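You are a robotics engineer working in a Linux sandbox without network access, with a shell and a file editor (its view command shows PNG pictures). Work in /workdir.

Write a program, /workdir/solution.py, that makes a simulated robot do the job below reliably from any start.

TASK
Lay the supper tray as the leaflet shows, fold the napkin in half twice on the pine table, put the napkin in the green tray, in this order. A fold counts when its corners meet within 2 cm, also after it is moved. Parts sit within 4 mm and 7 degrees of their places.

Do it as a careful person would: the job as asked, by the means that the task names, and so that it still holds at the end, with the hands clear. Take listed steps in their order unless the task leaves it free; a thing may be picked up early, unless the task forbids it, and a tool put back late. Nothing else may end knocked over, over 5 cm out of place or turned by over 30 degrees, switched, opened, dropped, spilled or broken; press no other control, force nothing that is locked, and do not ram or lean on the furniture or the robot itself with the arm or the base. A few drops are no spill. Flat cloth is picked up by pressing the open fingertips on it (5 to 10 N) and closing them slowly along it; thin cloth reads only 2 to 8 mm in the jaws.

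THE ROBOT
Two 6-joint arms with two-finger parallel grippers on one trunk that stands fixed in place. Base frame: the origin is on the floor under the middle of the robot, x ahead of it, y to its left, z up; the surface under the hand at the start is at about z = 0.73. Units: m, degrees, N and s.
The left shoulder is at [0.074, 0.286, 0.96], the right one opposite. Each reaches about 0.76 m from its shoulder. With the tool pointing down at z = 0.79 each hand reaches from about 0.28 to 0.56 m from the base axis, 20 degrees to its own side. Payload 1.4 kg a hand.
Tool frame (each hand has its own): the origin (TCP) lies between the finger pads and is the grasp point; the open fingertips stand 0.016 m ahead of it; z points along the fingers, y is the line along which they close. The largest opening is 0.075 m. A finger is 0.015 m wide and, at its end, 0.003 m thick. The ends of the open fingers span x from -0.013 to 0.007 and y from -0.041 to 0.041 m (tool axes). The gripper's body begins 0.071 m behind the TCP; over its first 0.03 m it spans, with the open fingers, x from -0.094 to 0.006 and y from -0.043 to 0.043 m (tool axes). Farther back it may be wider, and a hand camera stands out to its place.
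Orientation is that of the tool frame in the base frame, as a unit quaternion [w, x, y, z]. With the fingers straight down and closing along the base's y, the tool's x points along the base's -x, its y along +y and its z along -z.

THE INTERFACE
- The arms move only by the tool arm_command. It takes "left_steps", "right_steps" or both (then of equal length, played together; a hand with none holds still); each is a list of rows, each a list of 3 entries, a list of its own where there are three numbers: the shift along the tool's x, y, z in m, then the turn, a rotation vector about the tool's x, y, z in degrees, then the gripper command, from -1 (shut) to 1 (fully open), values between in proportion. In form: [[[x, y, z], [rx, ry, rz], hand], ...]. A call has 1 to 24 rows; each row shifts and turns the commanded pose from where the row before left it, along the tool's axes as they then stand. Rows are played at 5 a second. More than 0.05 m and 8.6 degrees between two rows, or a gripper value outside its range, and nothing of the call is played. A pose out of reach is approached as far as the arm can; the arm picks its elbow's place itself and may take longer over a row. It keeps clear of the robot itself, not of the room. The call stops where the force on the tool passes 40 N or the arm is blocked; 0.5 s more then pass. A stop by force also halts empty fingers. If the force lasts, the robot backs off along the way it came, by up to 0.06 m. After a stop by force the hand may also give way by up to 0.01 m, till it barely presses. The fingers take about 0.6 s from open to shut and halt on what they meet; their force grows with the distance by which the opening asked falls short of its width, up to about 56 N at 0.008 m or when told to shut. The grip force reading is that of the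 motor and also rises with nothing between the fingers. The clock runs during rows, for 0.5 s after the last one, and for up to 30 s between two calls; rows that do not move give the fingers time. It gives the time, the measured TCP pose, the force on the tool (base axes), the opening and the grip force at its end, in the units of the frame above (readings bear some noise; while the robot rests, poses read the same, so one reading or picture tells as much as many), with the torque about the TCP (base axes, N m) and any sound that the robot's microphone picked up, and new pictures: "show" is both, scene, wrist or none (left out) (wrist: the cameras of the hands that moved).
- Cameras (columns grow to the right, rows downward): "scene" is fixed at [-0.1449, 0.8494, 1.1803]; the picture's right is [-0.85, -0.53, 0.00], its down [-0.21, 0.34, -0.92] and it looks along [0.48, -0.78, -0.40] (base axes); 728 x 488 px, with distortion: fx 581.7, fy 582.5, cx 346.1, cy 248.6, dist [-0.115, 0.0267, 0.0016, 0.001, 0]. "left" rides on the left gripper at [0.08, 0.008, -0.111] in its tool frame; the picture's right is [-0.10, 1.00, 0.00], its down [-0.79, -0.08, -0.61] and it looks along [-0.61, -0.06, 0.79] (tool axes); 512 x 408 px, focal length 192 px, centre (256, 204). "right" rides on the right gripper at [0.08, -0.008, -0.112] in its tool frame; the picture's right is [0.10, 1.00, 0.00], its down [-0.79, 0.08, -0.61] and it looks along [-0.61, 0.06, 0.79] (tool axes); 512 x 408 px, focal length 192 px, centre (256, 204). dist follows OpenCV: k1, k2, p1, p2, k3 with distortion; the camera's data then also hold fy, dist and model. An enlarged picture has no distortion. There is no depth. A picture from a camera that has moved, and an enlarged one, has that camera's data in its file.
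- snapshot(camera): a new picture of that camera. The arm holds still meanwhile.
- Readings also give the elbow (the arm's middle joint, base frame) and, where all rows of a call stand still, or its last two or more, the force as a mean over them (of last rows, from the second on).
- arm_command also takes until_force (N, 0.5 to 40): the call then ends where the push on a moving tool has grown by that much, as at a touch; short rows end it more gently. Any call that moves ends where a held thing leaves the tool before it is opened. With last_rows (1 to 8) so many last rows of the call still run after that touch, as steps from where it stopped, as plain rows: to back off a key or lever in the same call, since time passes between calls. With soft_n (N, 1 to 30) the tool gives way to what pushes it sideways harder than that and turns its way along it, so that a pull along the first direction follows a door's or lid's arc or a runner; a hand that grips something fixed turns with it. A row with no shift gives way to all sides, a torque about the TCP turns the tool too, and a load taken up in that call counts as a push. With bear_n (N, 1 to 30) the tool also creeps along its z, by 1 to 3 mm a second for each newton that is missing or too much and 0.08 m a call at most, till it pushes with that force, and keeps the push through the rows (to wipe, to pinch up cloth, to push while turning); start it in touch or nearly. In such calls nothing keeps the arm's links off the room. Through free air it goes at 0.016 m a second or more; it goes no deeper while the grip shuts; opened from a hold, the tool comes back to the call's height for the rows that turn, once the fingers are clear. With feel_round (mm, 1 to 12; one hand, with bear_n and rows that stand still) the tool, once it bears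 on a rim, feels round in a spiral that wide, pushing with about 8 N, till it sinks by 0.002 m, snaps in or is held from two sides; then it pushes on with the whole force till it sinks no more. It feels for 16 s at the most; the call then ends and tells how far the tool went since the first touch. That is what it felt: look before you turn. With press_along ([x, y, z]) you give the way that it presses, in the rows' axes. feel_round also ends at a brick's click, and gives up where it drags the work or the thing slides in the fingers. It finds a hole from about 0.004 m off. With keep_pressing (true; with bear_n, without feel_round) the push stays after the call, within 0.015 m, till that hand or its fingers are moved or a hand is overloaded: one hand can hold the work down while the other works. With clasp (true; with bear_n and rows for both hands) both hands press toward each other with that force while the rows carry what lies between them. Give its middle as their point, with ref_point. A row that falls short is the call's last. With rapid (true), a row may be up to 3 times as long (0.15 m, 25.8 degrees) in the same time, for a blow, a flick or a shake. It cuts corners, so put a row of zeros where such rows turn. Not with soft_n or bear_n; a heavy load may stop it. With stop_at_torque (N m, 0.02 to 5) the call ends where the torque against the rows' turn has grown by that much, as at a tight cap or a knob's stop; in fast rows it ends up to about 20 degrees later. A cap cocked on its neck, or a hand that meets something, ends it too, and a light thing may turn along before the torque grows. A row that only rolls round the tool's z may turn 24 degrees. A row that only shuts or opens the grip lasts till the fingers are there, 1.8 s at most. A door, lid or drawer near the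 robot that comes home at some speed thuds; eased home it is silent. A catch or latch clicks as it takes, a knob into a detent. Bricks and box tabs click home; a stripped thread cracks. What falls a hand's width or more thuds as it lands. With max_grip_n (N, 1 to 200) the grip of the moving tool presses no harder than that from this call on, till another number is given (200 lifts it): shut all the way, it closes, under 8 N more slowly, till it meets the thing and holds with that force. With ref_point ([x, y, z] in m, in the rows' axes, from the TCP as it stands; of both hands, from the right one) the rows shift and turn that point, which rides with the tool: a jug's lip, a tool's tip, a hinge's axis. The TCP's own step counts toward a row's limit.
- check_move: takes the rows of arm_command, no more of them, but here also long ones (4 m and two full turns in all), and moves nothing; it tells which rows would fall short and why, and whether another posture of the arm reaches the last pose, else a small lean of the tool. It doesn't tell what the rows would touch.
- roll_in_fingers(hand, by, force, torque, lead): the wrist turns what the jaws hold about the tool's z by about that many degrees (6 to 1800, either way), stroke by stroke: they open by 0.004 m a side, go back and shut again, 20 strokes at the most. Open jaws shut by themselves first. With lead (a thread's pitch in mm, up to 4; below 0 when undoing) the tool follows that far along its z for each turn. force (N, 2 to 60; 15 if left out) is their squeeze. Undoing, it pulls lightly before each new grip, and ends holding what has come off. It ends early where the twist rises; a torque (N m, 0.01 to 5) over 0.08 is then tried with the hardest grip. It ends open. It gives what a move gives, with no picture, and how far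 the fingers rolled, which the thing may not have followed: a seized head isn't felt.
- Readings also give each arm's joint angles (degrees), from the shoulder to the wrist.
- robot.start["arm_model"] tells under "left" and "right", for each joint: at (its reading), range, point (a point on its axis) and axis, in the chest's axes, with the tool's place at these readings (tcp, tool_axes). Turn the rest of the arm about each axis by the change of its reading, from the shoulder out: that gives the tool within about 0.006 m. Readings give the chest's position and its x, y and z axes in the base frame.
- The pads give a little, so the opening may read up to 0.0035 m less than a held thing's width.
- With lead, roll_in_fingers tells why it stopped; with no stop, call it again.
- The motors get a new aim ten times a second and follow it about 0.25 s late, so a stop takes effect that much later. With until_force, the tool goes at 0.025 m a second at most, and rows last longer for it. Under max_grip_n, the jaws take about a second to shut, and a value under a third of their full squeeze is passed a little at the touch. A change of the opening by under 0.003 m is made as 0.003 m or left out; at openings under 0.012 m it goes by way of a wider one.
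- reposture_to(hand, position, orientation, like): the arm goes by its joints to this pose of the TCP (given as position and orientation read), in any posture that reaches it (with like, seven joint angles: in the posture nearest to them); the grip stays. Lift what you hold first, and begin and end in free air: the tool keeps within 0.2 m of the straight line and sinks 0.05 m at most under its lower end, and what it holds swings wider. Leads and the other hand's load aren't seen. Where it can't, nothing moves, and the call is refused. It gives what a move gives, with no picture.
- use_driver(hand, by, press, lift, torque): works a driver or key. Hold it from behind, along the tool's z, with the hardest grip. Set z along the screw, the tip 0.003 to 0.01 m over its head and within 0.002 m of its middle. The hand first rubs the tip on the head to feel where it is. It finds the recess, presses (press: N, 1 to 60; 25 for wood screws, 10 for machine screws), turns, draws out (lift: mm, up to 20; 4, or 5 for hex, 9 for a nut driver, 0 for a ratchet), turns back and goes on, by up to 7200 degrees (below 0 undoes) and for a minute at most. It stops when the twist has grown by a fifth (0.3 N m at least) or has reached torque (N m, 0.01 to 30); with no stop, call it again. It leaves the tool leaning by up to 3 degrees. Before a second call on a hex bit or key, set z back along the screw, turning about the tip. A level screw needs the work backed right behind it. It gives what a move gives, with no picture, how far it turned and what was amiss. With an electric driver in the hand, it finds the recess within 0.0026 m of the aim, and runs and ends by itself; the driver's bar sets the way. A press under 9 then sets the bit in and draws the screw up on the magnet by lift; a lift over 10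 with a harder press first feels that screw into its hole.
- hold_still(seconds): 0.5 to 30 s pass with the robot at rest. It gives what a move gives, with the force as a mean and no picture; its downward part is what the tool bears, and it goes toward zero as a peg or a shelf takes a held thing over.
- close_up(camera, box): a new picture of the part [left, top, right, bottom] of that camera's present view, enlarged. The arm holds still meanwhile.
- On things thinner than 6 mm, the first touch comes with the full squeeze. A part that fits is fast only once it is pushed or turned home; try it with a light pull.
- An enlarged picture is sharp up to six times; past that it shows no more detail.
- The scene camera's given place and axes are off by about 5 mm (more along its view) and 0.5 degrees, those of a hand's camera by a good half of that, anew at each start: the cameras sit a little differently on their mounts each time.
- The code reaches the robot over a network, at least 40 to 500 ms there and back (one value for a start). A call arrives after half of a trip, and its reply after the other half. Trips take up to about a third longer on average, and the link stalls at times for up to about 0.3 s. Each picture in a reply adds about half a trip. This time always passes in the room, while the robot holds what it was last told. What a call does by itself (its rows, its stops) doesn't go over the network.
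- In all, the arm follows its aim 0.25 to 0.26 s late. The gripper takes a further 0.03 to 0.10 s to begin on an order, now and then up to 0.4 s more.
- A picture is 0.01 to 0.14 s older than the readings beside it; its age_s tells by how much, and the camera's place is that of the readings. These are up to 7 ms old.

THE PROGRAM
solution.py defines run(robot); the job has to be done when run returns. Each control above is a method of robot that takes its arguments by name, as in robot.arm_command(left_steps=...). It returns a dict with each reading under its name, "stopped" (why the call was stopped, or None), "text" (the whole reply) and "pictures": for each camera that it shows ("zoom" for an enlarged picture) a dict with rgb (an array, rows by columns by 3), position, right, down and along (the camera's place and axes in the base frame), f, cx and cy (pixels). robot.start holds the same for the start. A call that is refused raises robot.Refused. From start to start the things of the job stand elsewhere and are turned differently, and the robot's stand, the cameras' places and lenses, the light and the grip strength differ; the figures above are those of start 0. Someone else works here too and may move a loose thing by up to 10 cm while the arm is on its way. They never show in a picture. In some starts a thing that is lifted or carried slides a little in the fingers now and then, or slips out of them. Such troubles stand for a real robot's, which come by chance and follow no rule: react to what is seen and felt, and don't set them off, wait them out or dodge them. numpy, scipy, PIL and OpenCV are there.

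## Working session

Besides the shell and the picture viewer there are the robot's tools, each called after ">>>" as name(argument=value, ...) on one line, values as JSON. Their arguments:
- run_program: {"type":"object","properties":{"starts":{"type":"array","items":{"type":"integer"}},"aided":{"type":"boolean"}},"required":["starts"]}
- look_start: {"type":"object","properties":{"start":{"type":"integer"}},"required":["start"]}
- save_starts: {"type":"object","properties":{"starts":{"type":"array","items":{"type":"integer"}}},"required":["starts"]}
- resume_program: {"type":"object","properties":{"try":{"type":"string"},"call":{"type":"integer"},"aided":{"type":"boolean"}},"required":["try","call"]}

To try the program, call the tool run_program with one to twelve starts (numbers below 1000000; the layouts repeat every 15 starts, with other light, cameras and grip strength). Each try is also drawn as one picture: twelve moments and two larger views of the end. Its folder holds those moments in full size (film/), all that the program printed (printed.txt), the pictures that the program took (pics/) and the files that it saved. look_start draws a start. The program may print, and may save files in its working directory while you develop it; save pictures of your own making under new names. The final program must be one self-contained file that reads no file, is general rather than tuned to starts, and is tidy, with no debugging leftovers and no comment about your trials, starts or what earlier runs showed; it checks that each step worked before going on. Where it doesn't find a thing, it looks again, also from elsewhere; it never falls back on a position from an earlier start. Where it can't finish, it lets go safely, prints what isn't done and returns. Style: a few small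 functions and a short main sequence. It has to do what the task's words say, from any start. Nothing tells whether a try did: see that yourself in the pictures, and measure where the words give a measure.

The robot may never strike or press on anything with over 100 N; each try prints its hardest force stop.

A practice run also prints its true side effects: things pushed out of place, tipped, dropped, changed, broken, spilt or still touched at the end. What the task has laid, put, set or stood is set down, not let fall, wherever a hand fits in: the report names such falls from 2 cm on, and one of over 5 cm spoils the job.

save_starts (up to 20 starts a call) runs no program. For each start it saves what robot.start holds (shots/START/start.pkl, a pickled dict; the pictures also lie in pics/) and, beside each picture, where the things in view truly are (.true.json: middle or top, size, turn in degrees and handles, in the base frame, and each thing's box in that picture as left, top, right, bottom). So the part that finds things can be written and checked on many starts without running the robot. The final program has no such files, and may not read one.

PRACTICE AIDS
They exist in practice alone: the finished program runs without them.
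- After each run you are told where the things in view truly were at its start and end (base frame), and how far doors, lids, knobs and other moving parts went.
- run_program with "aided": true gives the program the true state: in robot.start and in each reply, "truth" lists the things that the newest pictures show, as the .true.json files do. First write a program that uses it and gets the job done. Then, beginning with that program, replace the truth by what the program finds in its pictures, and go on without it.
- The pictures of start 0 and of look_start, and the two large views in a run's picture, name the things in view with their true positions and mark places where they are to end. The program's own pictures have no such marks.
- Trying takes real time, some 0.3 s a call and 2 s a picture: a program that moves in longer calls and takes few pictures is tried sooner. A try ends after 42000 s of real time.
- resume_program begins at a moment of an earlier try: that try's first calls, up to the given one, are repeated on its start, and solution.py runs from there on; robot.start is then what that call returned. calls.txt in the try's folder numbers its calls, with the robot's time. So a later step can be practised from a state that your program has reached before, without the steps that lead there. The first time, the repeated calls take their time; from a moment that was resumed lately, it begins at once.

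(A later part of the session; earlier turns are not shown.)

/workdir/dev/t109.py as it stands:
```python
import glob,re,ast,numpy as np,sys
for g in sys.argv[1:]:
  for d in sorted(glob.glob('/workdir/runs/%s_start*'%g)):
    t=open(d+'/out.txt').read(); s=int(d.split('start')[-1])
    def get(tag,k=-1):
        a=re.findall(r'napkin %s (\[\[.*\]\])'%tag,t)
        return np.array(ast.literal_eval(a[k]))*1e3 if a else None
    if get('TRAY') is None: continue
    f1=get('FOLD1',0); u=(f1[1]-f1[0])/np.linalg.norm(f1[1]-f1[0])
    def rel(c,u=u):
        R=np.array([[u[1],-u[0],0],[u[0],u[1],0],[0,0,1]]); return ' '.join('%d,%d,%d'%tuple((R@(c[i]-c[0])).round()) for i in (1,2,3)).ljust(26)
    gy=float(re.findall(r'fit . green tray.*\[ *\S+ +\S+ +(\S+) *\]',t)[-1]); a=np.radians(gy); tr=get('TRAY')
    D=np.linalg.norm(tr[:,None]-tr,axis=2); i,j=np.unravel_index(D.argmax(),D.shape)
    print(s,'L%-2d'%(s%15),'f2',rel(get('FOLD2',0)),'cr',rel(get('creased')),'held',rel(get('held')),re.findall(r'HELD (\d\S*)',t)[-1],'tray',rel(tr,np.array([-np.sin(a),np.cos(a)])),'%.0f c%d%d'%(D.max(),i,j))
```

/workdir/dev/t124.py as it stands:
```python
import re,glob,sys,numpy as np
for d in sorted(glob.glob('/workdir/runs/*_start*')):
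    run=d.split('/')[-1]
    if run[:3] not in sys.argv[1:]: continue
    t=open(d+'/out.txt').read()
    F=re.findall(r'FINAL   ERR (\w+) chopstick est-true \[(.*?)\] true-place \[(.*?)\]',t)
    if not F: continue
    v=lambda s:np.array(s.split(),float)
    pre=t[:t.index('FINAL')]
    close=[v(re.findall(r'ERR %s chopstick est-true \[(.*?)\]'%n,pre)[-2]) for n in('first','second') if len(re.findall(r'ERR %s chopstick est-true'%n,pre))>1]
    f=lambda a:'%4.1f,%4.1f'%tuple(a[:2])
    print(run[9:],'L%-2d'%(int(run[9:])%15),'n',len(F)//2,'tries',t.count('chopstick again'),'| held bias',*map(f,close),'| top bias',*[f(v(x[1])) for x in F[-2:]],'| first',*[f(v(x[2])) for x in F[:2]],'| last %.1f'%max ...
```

>>> run_program(starts=[347,348,349,350,351,353,355,357,362,363,364,379], aided=true)

```text
start 347: the program ran to its end; ended at 427 s after 327 calls; force stops 0; side effects: none; picture: runs/098_start347/film.png
truly, at the start (base frame, m): rice bowl middle [0.527, -0.211, 0.757], turned 98.0 degrees; relish dish middle [0.48, -0.416, 0.743], turned 88.0 degrees; tea cup middle [0.563, -0.382, 0.759], turned 96.0 degrees; long chopstick middle [0.27, -0.046, 0.747], turned 100.0 degrees; long chopstick middle [0.308, -0.04, 0.747], turned 100.0 degrees; napkin middle [0.457, 0.002, 0.736], its own corners [[0.628, -0.159, 0.731], [0.611, 0.164, 0.732], [0.297, 0.149, 0.75], [0.314, -0.163, 0.755]], 98% lying open; pine table top [0.598, -0.06, 0.73], turned 90.0 degrees; basket top [0.368, 0.228, 0.735], turned -87.0 degrees; chopstick stand middle [0.289, -0.043, 0.736], turned -80.0 degrees; supper tray middle [0.333, -0.335, 0.742], turned -90.0 degrees; green tray middle [0.368, 0.228, 0.745], turned -87.0 degrees
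truly, at the end (base frame, m): rice bowl middle [0.355, -0.257, 0.762], turned 98.0 degrees; relish dish middle [0.362, -0.352, 0.748], turned 89.0 degrees; tea cup middle [0.363, -0.429, 0.764], turned 96.0 degrees; long chopstick middle [0.272, -0.335, 0.753], turned 90.0 degrees; long chopstick middle [0.283, -0.335, 0.753], turned 90.0 degrees; napkin middle [0.365, 0.233, 0.739], its own corners [[0.458, 0.171, 0.736], [0.449, 0.158, 0.736], [0.44, 0.17, 0.739], [0.446, 0.167, 0.736]], 27% lying open; pine table top [0.598, -0.06, 0.73], turned 90.0 degrees; basket top [0.368, 0.228, 0.735], turned -87.0 degrees; green tray middle [0.368, 0.228, 0.745], turned -87.0 degrees; chopstick stand middle [0.289, -0.043, 0.736], turned -80.0 degrees; supper tray middle [0.333, -0.335, 0.742], turned -90.0 degrees

start 348: the program ran to its end; ended at 425 s after 326 calls; force stops 0; side effects: none; picture: runs/098_start348/film.png
truly, at the start (base frame, m): rice bowl middle [0.502, -0.192, 0.757], turned 67.0 degrees; relish dish middle [0.44, -0.312, 0.743], turned 60.0 degrees; tea cup middle [0.56, -0.415, 0.759], turned -74.0 degrees; long chopstick middle [0.233, 0.084, 0.747], turned 101.0 degrees; long chopstick middle [0.271, 0.092, 0.747], turned 101.0 degrees; napkin middle [0.417, 0.042, 0.732], its own corners [[0.544, -0.157, 0.731], [0.61, 0.159, 0.731], [0.3, 0.223, 0.751], [0.233, -0.076, 0.731]], 100% lying open; pine table top [0.548, -0.01, 0.73], turned 90.0 degrees; basket top [0.363, 0.327, 0.735], turned -92.0 degrees; chopstick stand middle [0.252, 0.088, 0.736], turned -79.0 degrees; supper tray middle [0.283, -0.285, 0.742], turned -90.0 degrees; green tray middle [0.363, 0.327, 0.745], turned -92.0 degrees; supper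 tray leaflet middle [0.8, -0.145, 0.863], turned -81.0 degrees
truly, at the end (base frame, m): rice bowl middle [0.306, -0.206, 0.762], turned 68.0 degrees; relish dish middle [0.313, -0.302, 0.748], turned 76.0 degrees; tea cup middle [0.314, -0.378, 0.764], turned -73.0 degrees; long chopstick middle [0.222, -0.285, 0.753], turned 90.0 degrees; long chopstick middle [0.232, -0.286, 0.753], turned 90.0 degrees; napkin middle [0.362, 0.34, 0.738], its own corners [[0.444, 0.258, 0.736], [0.441, 0.262, 0.737], [0.43, 0.269, 0.738], [0.44, 0.272, 0.736]], 27% lying open; pine table top [0.548, -0.01, 0.73], turned 90.0 degrees; basket top [0.363, 0.327, 0.735], turned -92.0 degrees; chopstick stand middle [0.252, 0.088, 0.736], turned -79.0 degrees; supper tray middle [0.283, -0.285, 0.742], turned -90.0 degrees; green tray middle [0.363, 0.327, 0.745], turned -92.0 degrees

start 349: the program ran to its end; ended at 808 s after 429 calls; force stops 0; side effects: none; picture: runs/098_start349/film.png
truly, at the start (base frame, m): rice bowl middle [0.593, -0.245, 0.757], turned -170.0 degrees; relish dish middle [0.555, -0.375, 0.743], turned 107.0 degrees; tea cup middle [0.656, -0.368, 0.759], turned 129.0 degrees; long chopstick middle [0.318, -0.061, 0.747], turned 112.0 degrees; long chopstick middle [0.354, -0.047, 0.747], turned 112.0 degrees; napkin middle [0.572, -0.002, 0.731], its own corners [[0.726, -0.18, 0.731], [0.748, 0.142, 0.731], [0.426, 0.169, 0.735], [0.405, -0.153, 0.731]], 100% lying open; pine table top [0.648, -0.06, 0.73], turned 90.0 degrees; basket top [0.424, 0.273, 0.735], turned -80.0 degrees; chopstick stand middle [0.336, -0.054, 0.736], turned -68.0 degrees; supper tray middle [0.383, -0.335, 0.742], turned -90.0 degrees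; green tray middle [0.424, 0.273, 0.745], turned -80.0 degrees
truly, at the end (base frame, m): rice bowl middle [0.406, -0.257, 0.762], turned -168.0 degrees; relish dish middle [0.413, -0.353, 0.748], turned 107.0 degrees; tea cup middle [0.414, -0.43, 0.764], turned 100.0 degrees; long chopstick middle [0.324, -0.336, 0.753], turned 89.0 degrees; long chopstick middle [0.331, -0.336, 0.753], turned 89.0 degrees; napkin middle [0.587, -0.198, 0.734], its own corners [[0.667, -0.288, 0.731], [0.663, -0.28, 0.734], [0.702, -0.127, 0.731], [0.663, -0.278, 0.731]], 34% lying open; pine table top [0.648, -0.06, 0.73], turned 90.0 degrees; basket top [0.428, 0.25, 0.735], turned -79.0 degrees; chopstick stand middle [0.336, -0.054, 0.736], turned -68.0 degrees; supper tray middle [0.383, -0.335, 0.742], turned -90.0 degrees; green tray middle [0.428, 0.25, 0.745], turned -79.0 degrees

start 350: the program ran to its end; ended at 393 s after 334 calls; force stops 0; side effects: none; picture: runs/098_start350/film.png
truly, at the start (base frame, m): rice bowl middle [0.551, -0.182, 0.757], turned -3.0 degrees; relish dish middle [0.693, -0.255, 0.743], turned -23.0 degrees; tea cup middle [0.689, -0.398, 0.759], turned 164.0 degrees; long chopstick middle [0.317, 0.026, 0.747], turned 75.0 degrees; long chopstick middle [0.354, 0.016, 0.747], turned 75.0 degrees; napkin middle [0.565, 0.021, 0.73], its own corners [[0.734, -0.143, 0.731], [0.727, 0.179, 0.731], [0.404, 0.177, 0.731], [0.412, -0.144, 0.731]], 100% lying open; pine table top [0.648, -0.01, 0.73], turned 90.0 degrees; basket top [0.406, 0.296, 0.735], turned -75.0 degrees; supper tray middle [0.383, -0.285, 0.742], turned -90.0 degrees; chopstick stand middle [0.335, 0.021, 0.736], turned -105.0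 degrees; green tray middle [0.406, 0.296, 0.745], turned -75.0 degrees
truly, at the end (base frame, m): rice bowl middle [0.405, -0.207, 0.762], turned 0.0 degrees; relish dish middle [0.411, -0.303, 0.748], turned -33.0 degrees; tea cup middle [0.414, -0.377, 0.764], turned 149.0 degrees; long chopstick middle [0.331, -0.284, 0.753], turned 90.0 degrees; long chopstick middle [0.321, -0.286, 0.753], turned 90.0 degrees; napkin middle [0.4, 0.293, 0.738], its own corners [[0.498, 0.234, 0.736], [0.492, 0.233, 0.737], [0.486, 0.242, 0.739], [0.492, 0.241, 0.736]], 27% lying open; pine table top [0.648, -0.01, 0.73], turned 90.0 degrees; basket top [0.406, 0.296, 0.735], turned -75.0 degrees; chopstick stand middle [0.335, 0.021, 0.736], turned -105.0 degrees; green tray middle [0.406, 0.296, 0.745], turned -75.0 degrees; supper tray middle [0.383, -0.285, 0.742], turned -90.0 degrees

start 351: the program ran to its end; ended at 450 s after 324 calls; force stops 0; side effects: none; picture: runs/098_start351/film.png
truly, at the start (base frame, m): rice bowl middle [0.517, -0.218, 0.757], turned -164.0 degrees; relish dish middle [0.717, -0.376, 0.743], turned 162.0 degrees; tea cup middle [0.495, -0.363, 0.759], turned 15.0 degrees; long chopstick middle [0.286, -0.032, 0.747], turned 96.0 degrees; long chopstick middle [0.324, -0.028, 0.747], turned 96.0 degrees; napkin middle [0.481, -0.026, 0.74], its own corners [[0.608, -0.142, 0.731], [0.602, 0.091, 0.731], [0.378, 0.108, 0.731], [0.386, -0.133, 0.731]], 55% lying open; pine table top [0.598, -0.06, 0.73], turned 90.0 degrees; basket top [0.439, 0.25, 0.735], turned -102.0 degrees; supper tray middle [0.333, -0.335, 0.742], turned -90.0 degrees; chopstick stand middle [0.305, -0.03, 0.736], turned -84.0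 degrees; green tray middle [0.439, 0.25, 0.745], turned -102.0 degrees
truly, at the end (base frame, m): rice bowl middle [0.356, -0.256, 0.762], turned -161.0 degrees; relish dish middle [0.363, -0.352, 0.748], turned -153.0 degrees; tea cup middle [0.363, -0.428, 0.764], turned 16.0 degrees; long chopstick middle [0.272, -0.334, 0.753], turned 90.0 degrees; long chopstick middle [0.282, -0.335, 0.753], turned 89.0 degrees; napkin middle [0.431, 0.255, 0.738], its own corners [[0.506, 0.17, 0.736], [0.503, 0.172, 0.738], [0.501, 0.178, 0.739], [0.499, 0.178, 0.736]], 27% lying open; pine table top [0.598, -0.06, 0.73], turned 90.0 degrees; basket top [0.43, 0.255, 0.735], turned -105.0 degrees; chopstick stand middle [0.305, -0.03, 0.736], turned -84.0 degrees; supper tray middle [0.333, -0.335, 0.742], turned -90.0 degrees; green tray middle [0.43, 0.255, 0.745], turned -105.0 degrees

start 353: the program ran to its end; ended at 386 s after 303 calls; force stops 0; side effects: none; picture: runs/098_start353/film.png
truly, at the start (base frame, m): rice bowl middle [0.533, -0.195, 0.757], turned -135.0 degrees; relish dish middle [0.445, -0.322, 0.743], turned 145.0 degrees; tea cup middle [0.55, -0.338, 0.759], turned -26.0 degrees; long chopstick middle [0.235, 0.055, 0.747], turned 88.0 degrees; long chopstick middle [0.273, 0.053, 0.747], turned 88.0 degrees; napkin middle [0.487, 0.024, 0.731], its own corners [[0.653, -0.145, 0.731], [0.654, 0.178, 0.731], [0.331, 0.186, 0.731], [0.33, -0.137, 0.731]], 100% lying open; pine table top [0.548, -0.01, 0.73], turned 90.0 degrees; basket top [0.354, 0.319, 0.735], turned -100.0 degrees; chopstick stand middle [0.254, 0.054, 0.736], turned -92.0 degrees; supper tray middle [0.283, -0.285, 0.742], turned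 -90.0 degrees; green tray middle [0.354, 0.319, 0.745], turned -100.0 degrees
truly, at the end (base frame, m): rice bowl middle [0.306, -0.208, 0.762], turned -134.0 degrees; relish dish middle [0.312, -0.303, 0.748], turned 145.0 degrees; tea cup middle [0.312, -0.379, 0.764], turned -26.0 degrees; long chopstick middle [0.222, -0.286, 0.753], turned 90.0 degrees; long chopstick middle [0.232, -0.286, 0.753], turned 90.0 degrees; napkin middle [0.359, 0.322, 0.738], its own corners [[0.431, 0.232, 0.736], [0.424, 0.234, 0.737], [0.425, 0.245, 0.739], [0.43, 0.242, 0.736]], 27% lying open; pine table top [0.548, -0.01, 0.73], turned 90.0 degrees; basket top [0.354, 0.319, 0.735], turned -100.0 degrees; chopstick stand middle [0.254, 0.054, 0.736], turned -92.0 degrees; green tray middle [0.354, 0.319, 0.745], turned -100.0 degrees; supper tray middle [0.283, -0.285, 0.742], turned -90.0 degrees

start 355: the program ran to its end; ended at 648 s after 349 calls; force stops 0; side effects: none; picture: runs/098_start355/film.png
truly, at the start (base frame, m): rice bowl middle [0.601, -0.277, 0.757], turned 127.0 degrees; relish dish middle [0.548, -0.458, 0.743], turned 118.0 degrees; tea cup middle [0.65, -0.457, 0.759], turned 7.0 degrees; long chopstick middle [0.338, -0.083, 0.747], turned 94.0 degrees; long chopstick middle [0.376, -0.081, 0.747], turned 94.0 degrees; napkin middle [0.521, -0.045, 0.735], its own corners [[0.669, -0.226, 0.731], [0.697, 0.096, 0.731], [0.384, 0.123, 0.751], [0.356, -0.188, 0.741]], 100% lying open; pine table top [0.648, -0.11, 0.73], turned 90.0 degrees; basket top [0.413, 0.197, 0.735], turned -92.0 degrees; chopstick stand middle [0.357, -0.082, 0.736], turned -86.0 degrees; supper tray middle [0.383, -0.385, 0.742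], turned -90.0 degrees; green tray middle [0.413, 0.197, 0.745], turned -92.0 degrees
truly, at the end (base frame, m): rice bowl middle [0.406, -0.307, 0.762], turned 130.0 degrees; relish dish middle [0.413, -0.402, 0.748], turned 104.0 degrees; tea cup middle [0.413, -0.478, 0.764], turned 8.0 degrees; long chopstick middle [0.321, -0.386, 0.753], turned 90.0 degrees; long chopstick middle [0.332, -0.387, 0.753], turned 90.0 degrees; napkin middle [0.411, 0.216, 0.739], its own corners [[0.494, 0.139, 0.736], [0.491, 0.139, 0.737], [0.489, 0.15, 0.739], [0.492, 0.151, 0.736]], 26% lying open; pine table top [0.648, -0.11, 0.73], turned 90.0 degrees; basket top [0.413, 0.197, 0.735], turned -92.0 degrees; chopstick stand middle [0.357, -0.082, 0.736], turned -86.0 degrees; green tray middle [0.413, 0.197, 0.745], turned -92.0 degrees; supper tray middle [0.383, -0.385, 0.742], turned -90.0 degrees

start 357: the program ran to its end; ended at 504 s after 328 calls; force stops 0; side effects: none; picture: runs/098_start357/film.png
truly, at the start (base frame, m): rice bowl middle [0.494, -0.279, 0.757], turned 98.0 degrees; relish dish middle [0.625, -0.34, 0.743], turned -23.0 degrees; tea cup middle [0.429, -0.463, 0.759], turned -127.0 degrees; long chopstick middle [0.204, -0.093, 0.747], turned 101.0 degrees; long chopstick middle [0.241, -0.086, 0.747], turned 101.0 degrees; napkin middle [0.46, -0.045, 0.733], its own corners [[0.608, -0.227, 0.731], [0.638, 0.094, 0.731], [0.33, 0.125, 0.761], [0.288, -0.188, 0.731]], 100% lying open; pine table top [0.548, -0.11, 0.73], turned 90.0 degrees; basket top [0.413, 0.203, 0.735], turned -70.0 degrees; chopstick stand middle [0.222, -0.09, 0.736], turned -79.0 degrees; supper tray middle [0.283, -0.385,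 0.742], turned -90.0 degrees; green tray middle [0.413, 0.203, 0.745], turned -70.0 degrees
truly, at the end (base frame, m): rice bowl middle [0.305, -0.306, 0.762], turned 97.0 degrees; relish dish middle [0.313, -0.402, 0.748], turned -22.0 degrees; tea cup middle [0.313, -0.478, 0.764], turned -127.0 degrees; long chopstick middle [0.221, -0.386, 0.753], turned 90.0 degrees; long chopstick middle [0.232, -0.386, 0.753], turned 90.0 degrees; napkin middle [0.406, 0.205, 0.739], its own corners [[0.511, 0.16, 0.736], [0.51, 0.162, 0.737], [0.503, 0.171, 0.739], [0.502, 0.166, 0.736]], 28% lying open; pine table top [0.548, -0.11, 0.73], turned 90.0 degrees; basket top [0.413, 0.203, 0.735], turned -70.0 degrees; chopstick stand middle [0.222, -0.09, 0.736], turned -79.0 degrees; supper tray middle [0.283, -0.385, 0.742], turned -90.0 degrees; green tray middle [0.413, 0.203, 0.745], turned -70.0 degrees

start 362: the program ran to its end; ended at 455 s after 347 calls; force stops 0; side effects: none; picture: runs/098_start362/film.png
truly, at the start (base frame, m): rice bowl middle [0.527, -0.211, 0.757], turned 98.0 degrees; relish dish middle [0.48, -0.416, 0.743], turned 88.0 degrees; tea cup middle [0.563, -0.382, 0.759], turned 96.0 degrees; long chopstick middle [0.27, -0.046, 0.747], turned 100.0 degrees; long chopstick middle [0.308, -0.04, 0.747], turned 100.0 degrees; napkin middle [0.457, 0.002, 0.736], its own corners [[0.628, -0.159, 0.731], [0.611, 0.164, 0.732], [0.297, 0.149, 0.75], [0.314, -0.163, 0.755]], 98% lying open; pine table top [0.598, -0.06, 0.73], turned 90.0 degrees; basket top [0.368, 0.228, 0.735], turned -87.0 degrees; supper tray middle [0.333, -0.335, 0.742], turned -90.0 degrees; chopstick stand middle [0.289, -0.043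, 0.736], turned -80.0 degrees; green tray middle [0.368, 0.228, 0.745], turned -87.0 degrees
truly, at the end (base frame, m): rice bowl middle [0.355, -0.256, 0.762], turned 98.0 degrees; relish dish middle [0.364, -0.352, 0.748], turned 88.0 degrees; tea cup middle [0.364, -0.43, 0.764], turned 96.0 degrees; long chopstick middle [0.273, -0.335, 0.753], turned 90.0 degrees; long chopstick middle [0.28, -0.336, 0.753], turned 91.0 degrees; napkin middle [0.367, 0.228, 0.738], its own corners [[0.452, 0.155, 0.74], [0.454, 0.16, 0.742], [0.445, 0.167, 0.742], [0.449, 0.165, 0.736]], 27% lying open; pine table top [0.598, -0.06, 0.73], turned 90.0 degrees; basket top [0.368, 0.228, 0.735], turned -87.0 degrees; chopstick stand middle [0.289, -0.043, 0.736], turned -80.0 degrees; green tray middle [0.368, 0.228, 0.745], turned -87.0 degrees; supper tray middle [0.333, -0.335, 0.742], turned -90.0 degrees

start 363: the program ran to its end; ended at 405 s after 340 calls; force stops 0; side effects: none; picture: runs/098_start363/film.png
truly, at the start (base frame, m): rice bowl middle [0.502, -0.192, 0.757], turned 67.0 degrees; relish dish middle [0.44, -0.312, 0.743], turned 60.0 degrees; tea cup middle [0.56, -0.415, 0.759], turned -74.0 degrees; long chopstick middle [0.233, 0.084, 0.747], turned 101.0 degrees; long chopstick middle [0.271, 0.092, 0.747], turned 101.0 degrees; napkin middle [0.417, 0.042, 0.732], its own corners [[0.544, -0.157, 0.731], [0.61, 0.159, 0.731], [0.3, 0.223, 0.751], [0.233, -0.076, 0.731]], 100% lying open; pine table top [0.548, -0.01, 0.73], turned 90.0 degrees; basket top [0.363, 0.327, 0.735], turned -92.0 degrees; supper tray middle [0.283, -0.285, 0.742], turned -90.0 degrees; chopstick stand middle [0.252, 0.088, 0.736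], turned -79.0 degrees; green tray middle [0.363, 0.327, 0.745], turned -92.0 degrees
truly, at the end (base frame, m): rice bowl middle [0.305, -0.207, 0.762], turned 69.0 degrees; relish dish middle [0.312, -0.303, 0.748], turned 61.0 degrees; tea cup middle [0.313, -0.379, 0.764], turned -73.0 degrees; long chopstick middle [0.223, -0.284, 0.753], turned 90.0 degrees; long chopstick middle [0.229, -0.284, 0.753], turned 90.0 degrees; napkin middle [0.358, 0.336, 0.738], its own corners [[0.444, 0.262, 0.737], [0.437, 0.261, 0.738], [0.438, 0.274, 0.739], [0.439, 0.27, 0.736]], 27% lying open; pine table top [0.548, -0.01, 0.73], turned 90.0 degrees; basket top [0.363, 0.327, 0.735], turned -92.0 degrees; chopstick stand middle [0.252, 0.088, 0.736], turned -79.0 degrees; supper tray middle [0.283, -0.285, 0.742], turned -90.0 degrees; green tray middle [0.363, 0.327, 0.745], turned -92.0 degrees

start 364: the program ran to its end; ended at 521 s after 366 calls; force stops 0; side effects: none; picture: runs/098_start364/film.png
truly, at the start (base frame, m): rice bowl middle [0.593, -0.245, 0.757], turned -170.0 degrees; relish dish middle [0.555, -0.375, 0.743], turned 107.0 degrees; tea cup middle [0.656, -0.368, 0.759], turned 129.0 degrees; long chopstick middle [0.318, -0.061, 0.747], turned 112.0 degrees; long chopstick middle [0.354, -0.047, 0.747], turned 112.0 degrees; napkin middle [0.572, -0.002, 0.731], its own corners [[0.726, -0.18, 0.731], [0.748, 0.142, 0.731], [0.426, 0.169, 0.735], [0.405, -0.153, 0.731]], 100% lying open; pine table top [0.648, -0.06, 0.73], turned 90.0 degrees; basket top [0.424, 0.273, 0.735], turned -80.0 degrees; supper tray middle [0.383, -0.335, 0.742], turned -90.0 degrees; chopstick stand middle [0.336, -0.054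, 0.736], turned -68.0 degrees; green tray middle [0.424, 0.273, 0.745], turned -80.0 degrees
truly, at the end (base frame, m): rice bowl middle [0.405, -0.257, 0.762], turned -167.0 degrees; relish dish middle [0.412, -0.352, 0.748], turned 107.0 degrees; tea cup middle [0.413, -0.428, 0.764], turned 115.0 degrees; long chopstick middle [0.323, -0.334, 0.753], turned 90.0 degrees; long chopstick middle [0.331, -0.334, 0.753], turned 90.0 degrees; napkin middle [0.421, 0.278, 0.739], its own corners [[0.518, 0.22, 0.737], [0.514, 0.22, 0.738], [0.509, 0.233, 0.743], [0.514, 0.226, 0.736]], 27% lying open; pine table top [0.648, -0.06, 0.73], turned 90.0 degrees; basket top [0.427, 0.261, 0.735], turned -78.0 degrees; chopstick stand middle [0.336, -0.054, 0.736], turned -68.0 degrees; supper tray middle [0.383, -0.335, 0.742], turned -90.0 degrees; green tray middle [0.427, 0.261, 0.745], turned -78.0 degrees

start 379: the program ran to its end; ended at 513 s after 361 calls; force stops 0; side effects: none; picture: runs/098_start379/film.png
truly, at the start (base frame, m): rice bowl middle [0.593, -0.245, 0.757], turned -170.0 degrees; relish dish middle [0.555, -0.375, 0.743], turned 107.0 degrees; tea cup middle [0.656, -0.368, 0.759], turned 129.0 degrees; long chopstick middle [0.318, -0.061, 0.747], turned 112.0 degrees; long chopstick middle [0.354, -0.047, 0.747], turned 112.0 degrees; napkin middle [0.572, -0.002, 0.731], its own corners [[0.726, -0.18, 0.731], [0.748, 0.142, 0.731], [0.426, 0.169, 0.735], [0.405, -0.153, 0.731]], 100% lying open; pine table top [0.648, -0.06, 0.73], turned 90.0 degrees; basket top [0.424, 0.273, 0.735], turned -80.0 degrees; chopstick stand middle [0.336, -0.054, 0.736], turned -68.0 degrees; supper tray middle [0.383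, -0.335, 0.742], turned -90.0 degrees; green tray middle [0.424, 0.273, 0.745], turned -80.0 degrees
truly, at the end (base frame, m): rice bowl middle [0.405, -0.258, 0.762], turned -166.0 degrees; relish dish middle [0.413, -0.351, 0.748], turned 108.0 degrees; tea cup middle [0.413, -0.431, 0.764], turned 131.0 degrees; long chopstick middle [0.323, -0.335, 0.753], turned 90.0 degrees; long chopstick middle [0.331, -0.335, 0.753], turned 90.0 degrees; napkin middle [0.421, 0.267, 0.739], its own corners [[0.516, 0.205, 0.737], [0.506, 0.204, 0.738], [0.503, 0.212, 0.744], [0.512, 0.21, 0.736]], 27% lying open; pine table top [0.648, -0.06, 0.73], turned 90.0 degrees; basket top [0.424, 0.274, 0.735], turned -79.0 degrees; chopstick stand middle [0.336, -0.054, 0.736], turned -68.0 degrees; green tray middle [0.424, 0.274, 0.745], turned -79.0 degrees; supper tray middle [0.383, -0.335, 0.742], turned -90.0 degrees
```

```bash
cd /workdir/dev; python3 t109.py 098; python3 nap.py 098 | grep 'Trying\|Not done\|=='; grep -H "NOTE unjam" ../runs/098*/out.txt | cut -d/ -f3- ; python3 t124.py 098
```

```text
347 L2  f2 -10,-10,-1 -20,2,2 -12,2,-1 cr -9,-8,0 -19,3,2 -11,2,-1   held -9,-8,0 -19,4,2 -11,0,-1   2.2 tray -10,-12,0 -18,0,3 -12,-3,0 18 c02
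348 L3  f2 -3,0,1 -23,0,2 -5,15,0     cr -2,4,1 -13,11,3 -4,16,0    held -2,4,1 -14,11,2 -4,16,0    2.4 tray -3,4,1 -14,11,2 -4,14,0    18 c02
350 L5  f2 -6,-8,0 -11,2,2 -5,6,-1    cr -6,-3,1 -10,7,2 -5,6,-1    held -6,-2,1 -10,10,2 -4,6,-1   2.0 tray -6,1,1 -10,11,3 -4,8,0     15 c02
351 L6  f2 -4,-10,0 -5,-1,1 -6,7,-1   cr -3,-4,0 -5,2,1 -7,7,-1     held -2,-4,0 -5,3,1 -6,7,-1     2.2 tray -3,1,2 -7,7,3 -9,6,0       11 c03
353 L8  f2 -7,-6,1 -7,5,3 -3,7,0      cr -7,-3,1 -7,10,3 -3,7,0     held -7,-4,1 -7,9,3 -2,7,0      2.1 tray -7,1,1 -8,12,3 -3,10,0     15 c02
355 L10 f2 -5,-8,0 -8,1,2 -1,8,0      cr -2,-2,1 -4,9,3 -1,9,0      held -3,-1,1 -4,12,3 -1,9,0     2.4 tray -3,0,1 -5,11,3 -2,12,0     12 c02
357 L12 f2 1,-4,1 -5,5,4 -6,7,0       cr 1,0,2 -4,11,3 -6,7,0       held 1,0,1 -4,11,3 -6,8,0       1.9 tray 0,2,1 -4,13,3 -6,9,0       14 c02
362 L2  f2 5,-6,1 -5,1,4 1,14,0       cr 6,0,2 -3,6,6 2,13,0        held 6,0,3 -3,7,5 2,14,0        2.0 tray 2,5,2 -6,12,2 -2,10,-4     14 c02
363 L3  f2 -8,-8,0 -9,3,2 -5,8,-1     cr -7,-4,1 -6,10,2 -6,7,-1    held -8,-4,1 -6,10,2 -5,8,-1    2.4 tray -7,-1,1 -6,12,2 -5,8,-1    14 c02
364 L4  f2 -3,-5,1 -6,9,10 -2,6,-1    cr -4,-2,1 -6,14,10 -2,5,-1   held -5,0,1 -7,16,10 -2,6,-1    2.6 tray -4,1,1 -6,15,6 -3,7,-1     17 c02
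379 L4  f2 -15,-14,0 -16,-1,7 -2,10,0 cr -11,-8,0 -13,1,8 -3,10,0   held -12,-8,0 -13,2,8 -2,10,0   1.9 tray -10,1,1 -11,9,7 -3,6,-1    16 c02
== 347 layout 2
== 348 layout 3
      Trying the relish dish again: the relish dish is no longer there
== 349 layout 4
      Trying again: the napkin does not come to lie flat and free
      Trying again: the napkin's corners do not meet
      Trying again: the napkin's corners do not meet
      Trying again: the napkin's corners do not meet
      Not done: putting the napkin in the green tray (the napkin's corners do not meet)
== 350 layout 5
== 351 layout 6
      Trying the first fold again: the napkin is rucked
== 353 layout 8
== 355 layout 10
      Trying the first fold again: its middle line was missed
== 357 layout 12
      Trying the relish dish again: the relish dish is no longer there
== 362 layout 2
== 363 layout 3
== 364 layout 4
      Trying the first fold again: the napkin is rucked
== 379 layout 4
      Trying the tea cup again: the tea cup is no longer there
098_start347/out.txt:   NOTE unjam 1.8
098_start349/out.txt:   NOTE unjam 1.9
347 L2  n 1 tries 0 | held bias  0.2, 0.2  1.0, 1.4 | top bias  0.9, 0.5  0.6, 0.7 | first  0.5, 0.0 -0.0, 0.0 | last 0.5
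348 L3  n 1 tries 0 | held bias  1.1, 0.3  0.9, 0.1 | top bias  1.3, 0.3  0.7, 0.6 | first  0.5, 0.0 -1.0,-1.0 | last 1.4
349 L4  n 1 tries 0 | held bias  1.5, 0.8  1.2,-0.1 | top bias -0.3, 0.5  0.8, 0.5 | first  2.5,-1.0 -2.0,-1.0 | last 2.7
350 L5  n 1 tries 0 | held bias  0.4, 0.8  1.3,-0.9 | top bias  1.6,-0.1  1.6,-0.3 | first -0.5,-1.0 -2.0, 1.0 | last 2.2
351 L6  n 1 tries 0 | held bias  1.0,-0.8  1.0,-0.3 | top bias  0.2, 0.6 -0.4, 1.0 | first  0.5, 1.0 -1.0, 0.0 | last 1.1
353 L8  n 1 tries 0 | held bias  0.6, 0.7  0.4, 0.7 | top bias  0.7, 0.6 -0.1, 0.3 | first  0.5,-1.0 -1.0,-1.0 | last 1.4
355 L10 n 1 tries 0 | held bias  1.2, 0.3  1.4, 0.8 | top bias -0.1, 0.9  0.6, 0.8 | first -0.5,-1.0 -1.0,-2.0 | last 2.2
357 L12 n 1 tries 0 | held bias  1.2, 0.5  1.0, 0.0 | top bias  0.2, 0.7  0.8, 0.8 | first -0.5,-1.0 -1.0,-1.0 | last 1.4
362 L2  n 2 tries 0 | held bias  0.9, 0.4  1.2, 1.0 | top bias  0.4, 0.2  1.2, 0.8 | first  3.5, 0.0 -2.0,-1.0 | last 3.2
363 L3  n 2 tries 0 | held bias  0.4,-0.5  1.0,-0.4 | top bias  0.4, 1.2  1.7, 0.3 | first  1.5, 1.0 -1.0, 1.0 | last 4.1
364 L4  n 1 tries 0 | held bias  0.5,-0.3  1.1,-1.0 | top bias  0.0, 0.8  0.6, 1.0 | first  1.5, 1.0 -2.0, 1.0 | last 2.2
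379 L4  n 1 tries 0 | held bias  1.4, 0.5  1.5, 0.7 | top bias  0.4, 0.3  0.2, 0.7 | first  1.5, 0.0 -2.0, 0.0 | last 2.0
```

```bash
cd /workdir; grep "NOTE squeeze\|   off \|FINAL" runs/098_start363/out.txt | grep -v "FINAL.*\(bowl\|cup\)" | tail -24 | cut -c1-130; echo; grep "NOTE squeeze\|   off \|FINAL" runs/098_start362/out.txt | grep "stick\|squeeze" | tail -12 | cut -c1-130; echo;  grep "NOTE spread\|NOTE caught\|NOTE corner\|Trying\|HELD\|napkin [a-zA-Z0-9]* \|unjam\|NOTE end \|NOTE gaps" runs/098_start349/out.txt | grep -v "napkin seen" | cut -c1-170 | head -70
```

```text
   off tea cup [ 0.5 -2.8 -0.8] 0.6
   off first chopstick [ 11.9 372.4  -6.1] 0.0
   off first chopstick [-1.4  0.1  0.1] 0.1
   off second chopstick [ 39.3 380.3  -6.1] 0.2
   off second chopstick [-0.5  0.   0.1] 0.1
   NOTE squeeze 11.5 1.0
   off rice bowl [1.  0.2 0.8] 0.7
   off relish dish [0.1 0.1 1.1] 0.5
   off tea cup [1.2 0.7 0.2] 1.0
   off first chopstick [ 2.9  1.9 -1.1] 1.0
   off second chopstick [ 0.1  1.5 -1.2] 1.1
FINAL   ERR relish dish est-true [1.1 0.  1.4] true-place [-1.  -0.  -0.2] tilt 0.5 0 yaw 0.0 61.0
FINAL   ERR first chopstick est-true [ 1.4  0.9 -1.1] true-place [1.5 1.  0. ] tilt 1.0 0 yaw 0.0 90.0
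FINAL   ERR second chopstick est-true [ 1.1  0.5 -1.2] true-place [-1.  1.  0.] tilt 1.1 0 yaw 0.2 90.0
   off first chopstick [ 2.9  1.9 -1.1] 1.0
   NOTE squeeze 8.7 0.7
   off rice bowl [-1.1 -0.7  0.7] 0.8
   off relish dish [-1.9  0.   1.1] 0.4
   off tea cup [-0.1  0.6  0.2] 1.1
   off first chopstick [ 1.9  2.2 -1.2] 1.0
   off second chopstick [-2.3  1.3 -1.6] 0.9
FINAL   ERR relish dish est-true [-0.8 -0.   1.3] true-place [-1.  -0.  -0.2] tilt 0.4 0 yaw 0.0 61.0
FINAL   ERR first chopstick est-true [ 0.4  1.2 -1.2] true-place [1.5 1.  0. ] tilt 1.0 0 yaw 0.1 90.0
FINAL   ERR second chopstick est-true [ 1.7  0.3 -1.6] true-place [-4.  1.  0.] tilt 0.9 0 yaw 0.6 90.0

   off second chopstick [-1.3 -0.1  0.1] 0.1
   NOTE squeeze 8.7 0.2
   off first chopstick [ 3.4  0.2 -1. ] 0.9
   off second chopstick [-0.4 -0.2 -1.4] 0.7
FINAL   ERR first chopstick est-true [-0.1  0.2 -1. ] true-place [3.5 0.  0. ] tilt 0.9 0 yaw -0.2 90.0
FINAL   ERR second chopstick est-true [ 1.6  0.8 -1.4] true-place [-2. -1.  0.] tilt 0.7 0 yaw 0.5 90.0
   off first chopstick [ 3.4  0.2 -1. ] 0.9
   NOTE squeeze 7.7 0.0
   off first chopstick [ 1.9  0.2 -1. ] 0.9
   off second chopstick [-1.8 -0.2 -1.4] 0.7
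FINAL   ERR first chopstick est-true [ 0.4  0.2 -1. ] true-place [1.5 0.  0. ] tilt 0.9 0 yaw 0.2 90.0
FINAL   ERR second chopstick est-true [ 1.2  0.8 -1.4] true-place [-3. -1.  0.] tilt 0.7 0 yaw 0.8 91.0

   NOTE spread [-15.  -4.   7.] gain 17 slack 0 [1, 3] 
   NOTE spread [-1. -6.  4.] gain 16 slack 18 [0, 2] caught
   NOTE corner 0.0019
   NOTE caught [ -16. -105.    5.] [0.428, 0.257, 0.745] -79.0 0
   NOTE spread [ 23. -57.  10.] gain 225 slack 0 [1, 3] 
   NOTE spread [ -8. -19.   5.] gain 39 slack 28 [0, 2] 
   NOTE spread [ -2. -14.   2.] gain 15 slack 18 [0, 2] 
   NOTE spread [-2. -9.  2.] gain 11 slack 27 [0, 2] caught
   NOTE corner 0.0019
   NOTE caught [ -21. -126.    4.] [0.428, 0.25, 0.745] -79.0 0
   NOTE spread [ -1. -10.   4.] gain 21 slack 55 [1, 3] 
   NOTE spread [ 17. -24.  -2.] gain 44 slack 48 [1, 2] 
   NOTE spread [ 12. -15.  -3.] gain 13 slack 40 [1, 3] 
   NOTE spread [  1. -14.   1.] gain 16 slack 43 [1, 2] 
Trying again: the napkin does not come to lie flat and free
   NOTE spread [ 14. -14.  -1.] gain 23 slack 35 [1, 3] 
   NOTE spread [ 14. -16.  -1.] gain 24 slack 33 [1, 2] 
   NOTE spread [ 16. -16.  -1.] gain 32 slack 33 [1, 3] 
   NOTE spread [ 14. -21.  -2.] gain 22 slack 32 [1, 2] 
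   NOTE spread [ 12. -16.  -3.] gain 13 slack 36 [1, 3] 
   NOTE spread [ 14. -17.  -1.] gain 24 slack 32 [1, 2] 
   NOTE spread [ 15. -16.  -2.] gain 25 slack 34 [1, 3] 
   NOTE spread [ 13. -17.  -1.] gain 25 slack 33 [0, 2] 
   NOTE spread [ 0. -4. -0.] gain 3 slack 4 [1, 3] 
   NOTE spread [-1. -2.  1.] gain 3 slack 6 [1, 3] 
  napkin gathered [[0.717, -0.179, 0.731], [0.695, 0.141, 0.732], [0.408, 0.123, 0.739], [0.426, -0.193, 0.731]] 0.746 0.91
   HELD [1.9, 1.9] [8.6, 11.1]
  napkin pinched [[0.708, -0.184, 0.731], [0.693, 0.138, 0.731], [0.412, 0.126, 0.739], [0.427, -0.19, 0.731]] 0.75 0.9
  napkin FOLD1 [[0.668, -0.295, 0.731], [0.616, 0.022, 0.731], [0.605, 0.025, 0.731], [0.665, -0.283, 0.731]] 0.744 0.53
  napkin pressed [[0.668, -0.295, 0.731], [0.615, 0.022, 0.731], [0.605, 0.024, 0.731], [0.665, -0.283, 0.731]] 0.743 0.53
   NOTE end 1 5
   HELD [8.9] [10.6]
   NOTE unjam 1.9
  napkin scooped [[0.668, -0.281, 0.731], [0.604, 0.027, 0.753], [0.604, 0.035, 0.732], [0.663, -0.274, 0.731]] 0.759 0.52
   NOTE end 0 13
  napkin down [[0.668, -0.283, 0.731], [0.661, -0.259, 0.77], [0.682, -0.088, 0.735], [0.663, -0.274, 0.731]] 0.774 0.35
   NOTE gaps [ 8. 16.]
  napkin wings [[0.668, -0.283, 0.731], [0.662, -0.275, 0.733], [0.682, -0.088, 0.734], [0.663, -0.274, 0.731]] 0.762 0.35
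   NOTE gaps [ 8. 16.]
  napkin wings [[0.668, -0.283, 0.731], [0.662, -0.275, 0.733], [0.682, -0.088, 0.734], [0.663, -0.274, 0.731]] 0.762 0.35
   NOTE gaps [ 8. 16. 24.]
  napkin wings [[0.668, -0.287, 0.731], [0.663, -0.279, 0.734], [0.693, -0.106, 0.731], [0.663, -0.278, 0.731]] 0.755 0.35
   NOTE gaps [ 8. 16. 24. 32.]
  napkin wings [[0.668, -0.287, 0.731], [0.663, -0.279, 0.734], [0.702, -0.127, 0.731], [0.663, -0.278, 0.731]] 0.755 0.34
Trying again: the napkin's corners do not meet
Trying again: the napkin's corners do not meet
Trying again: the napkin's corners do not meet
Not done: putting the napkin in the green tray (the napkin's corners do not meet)
```

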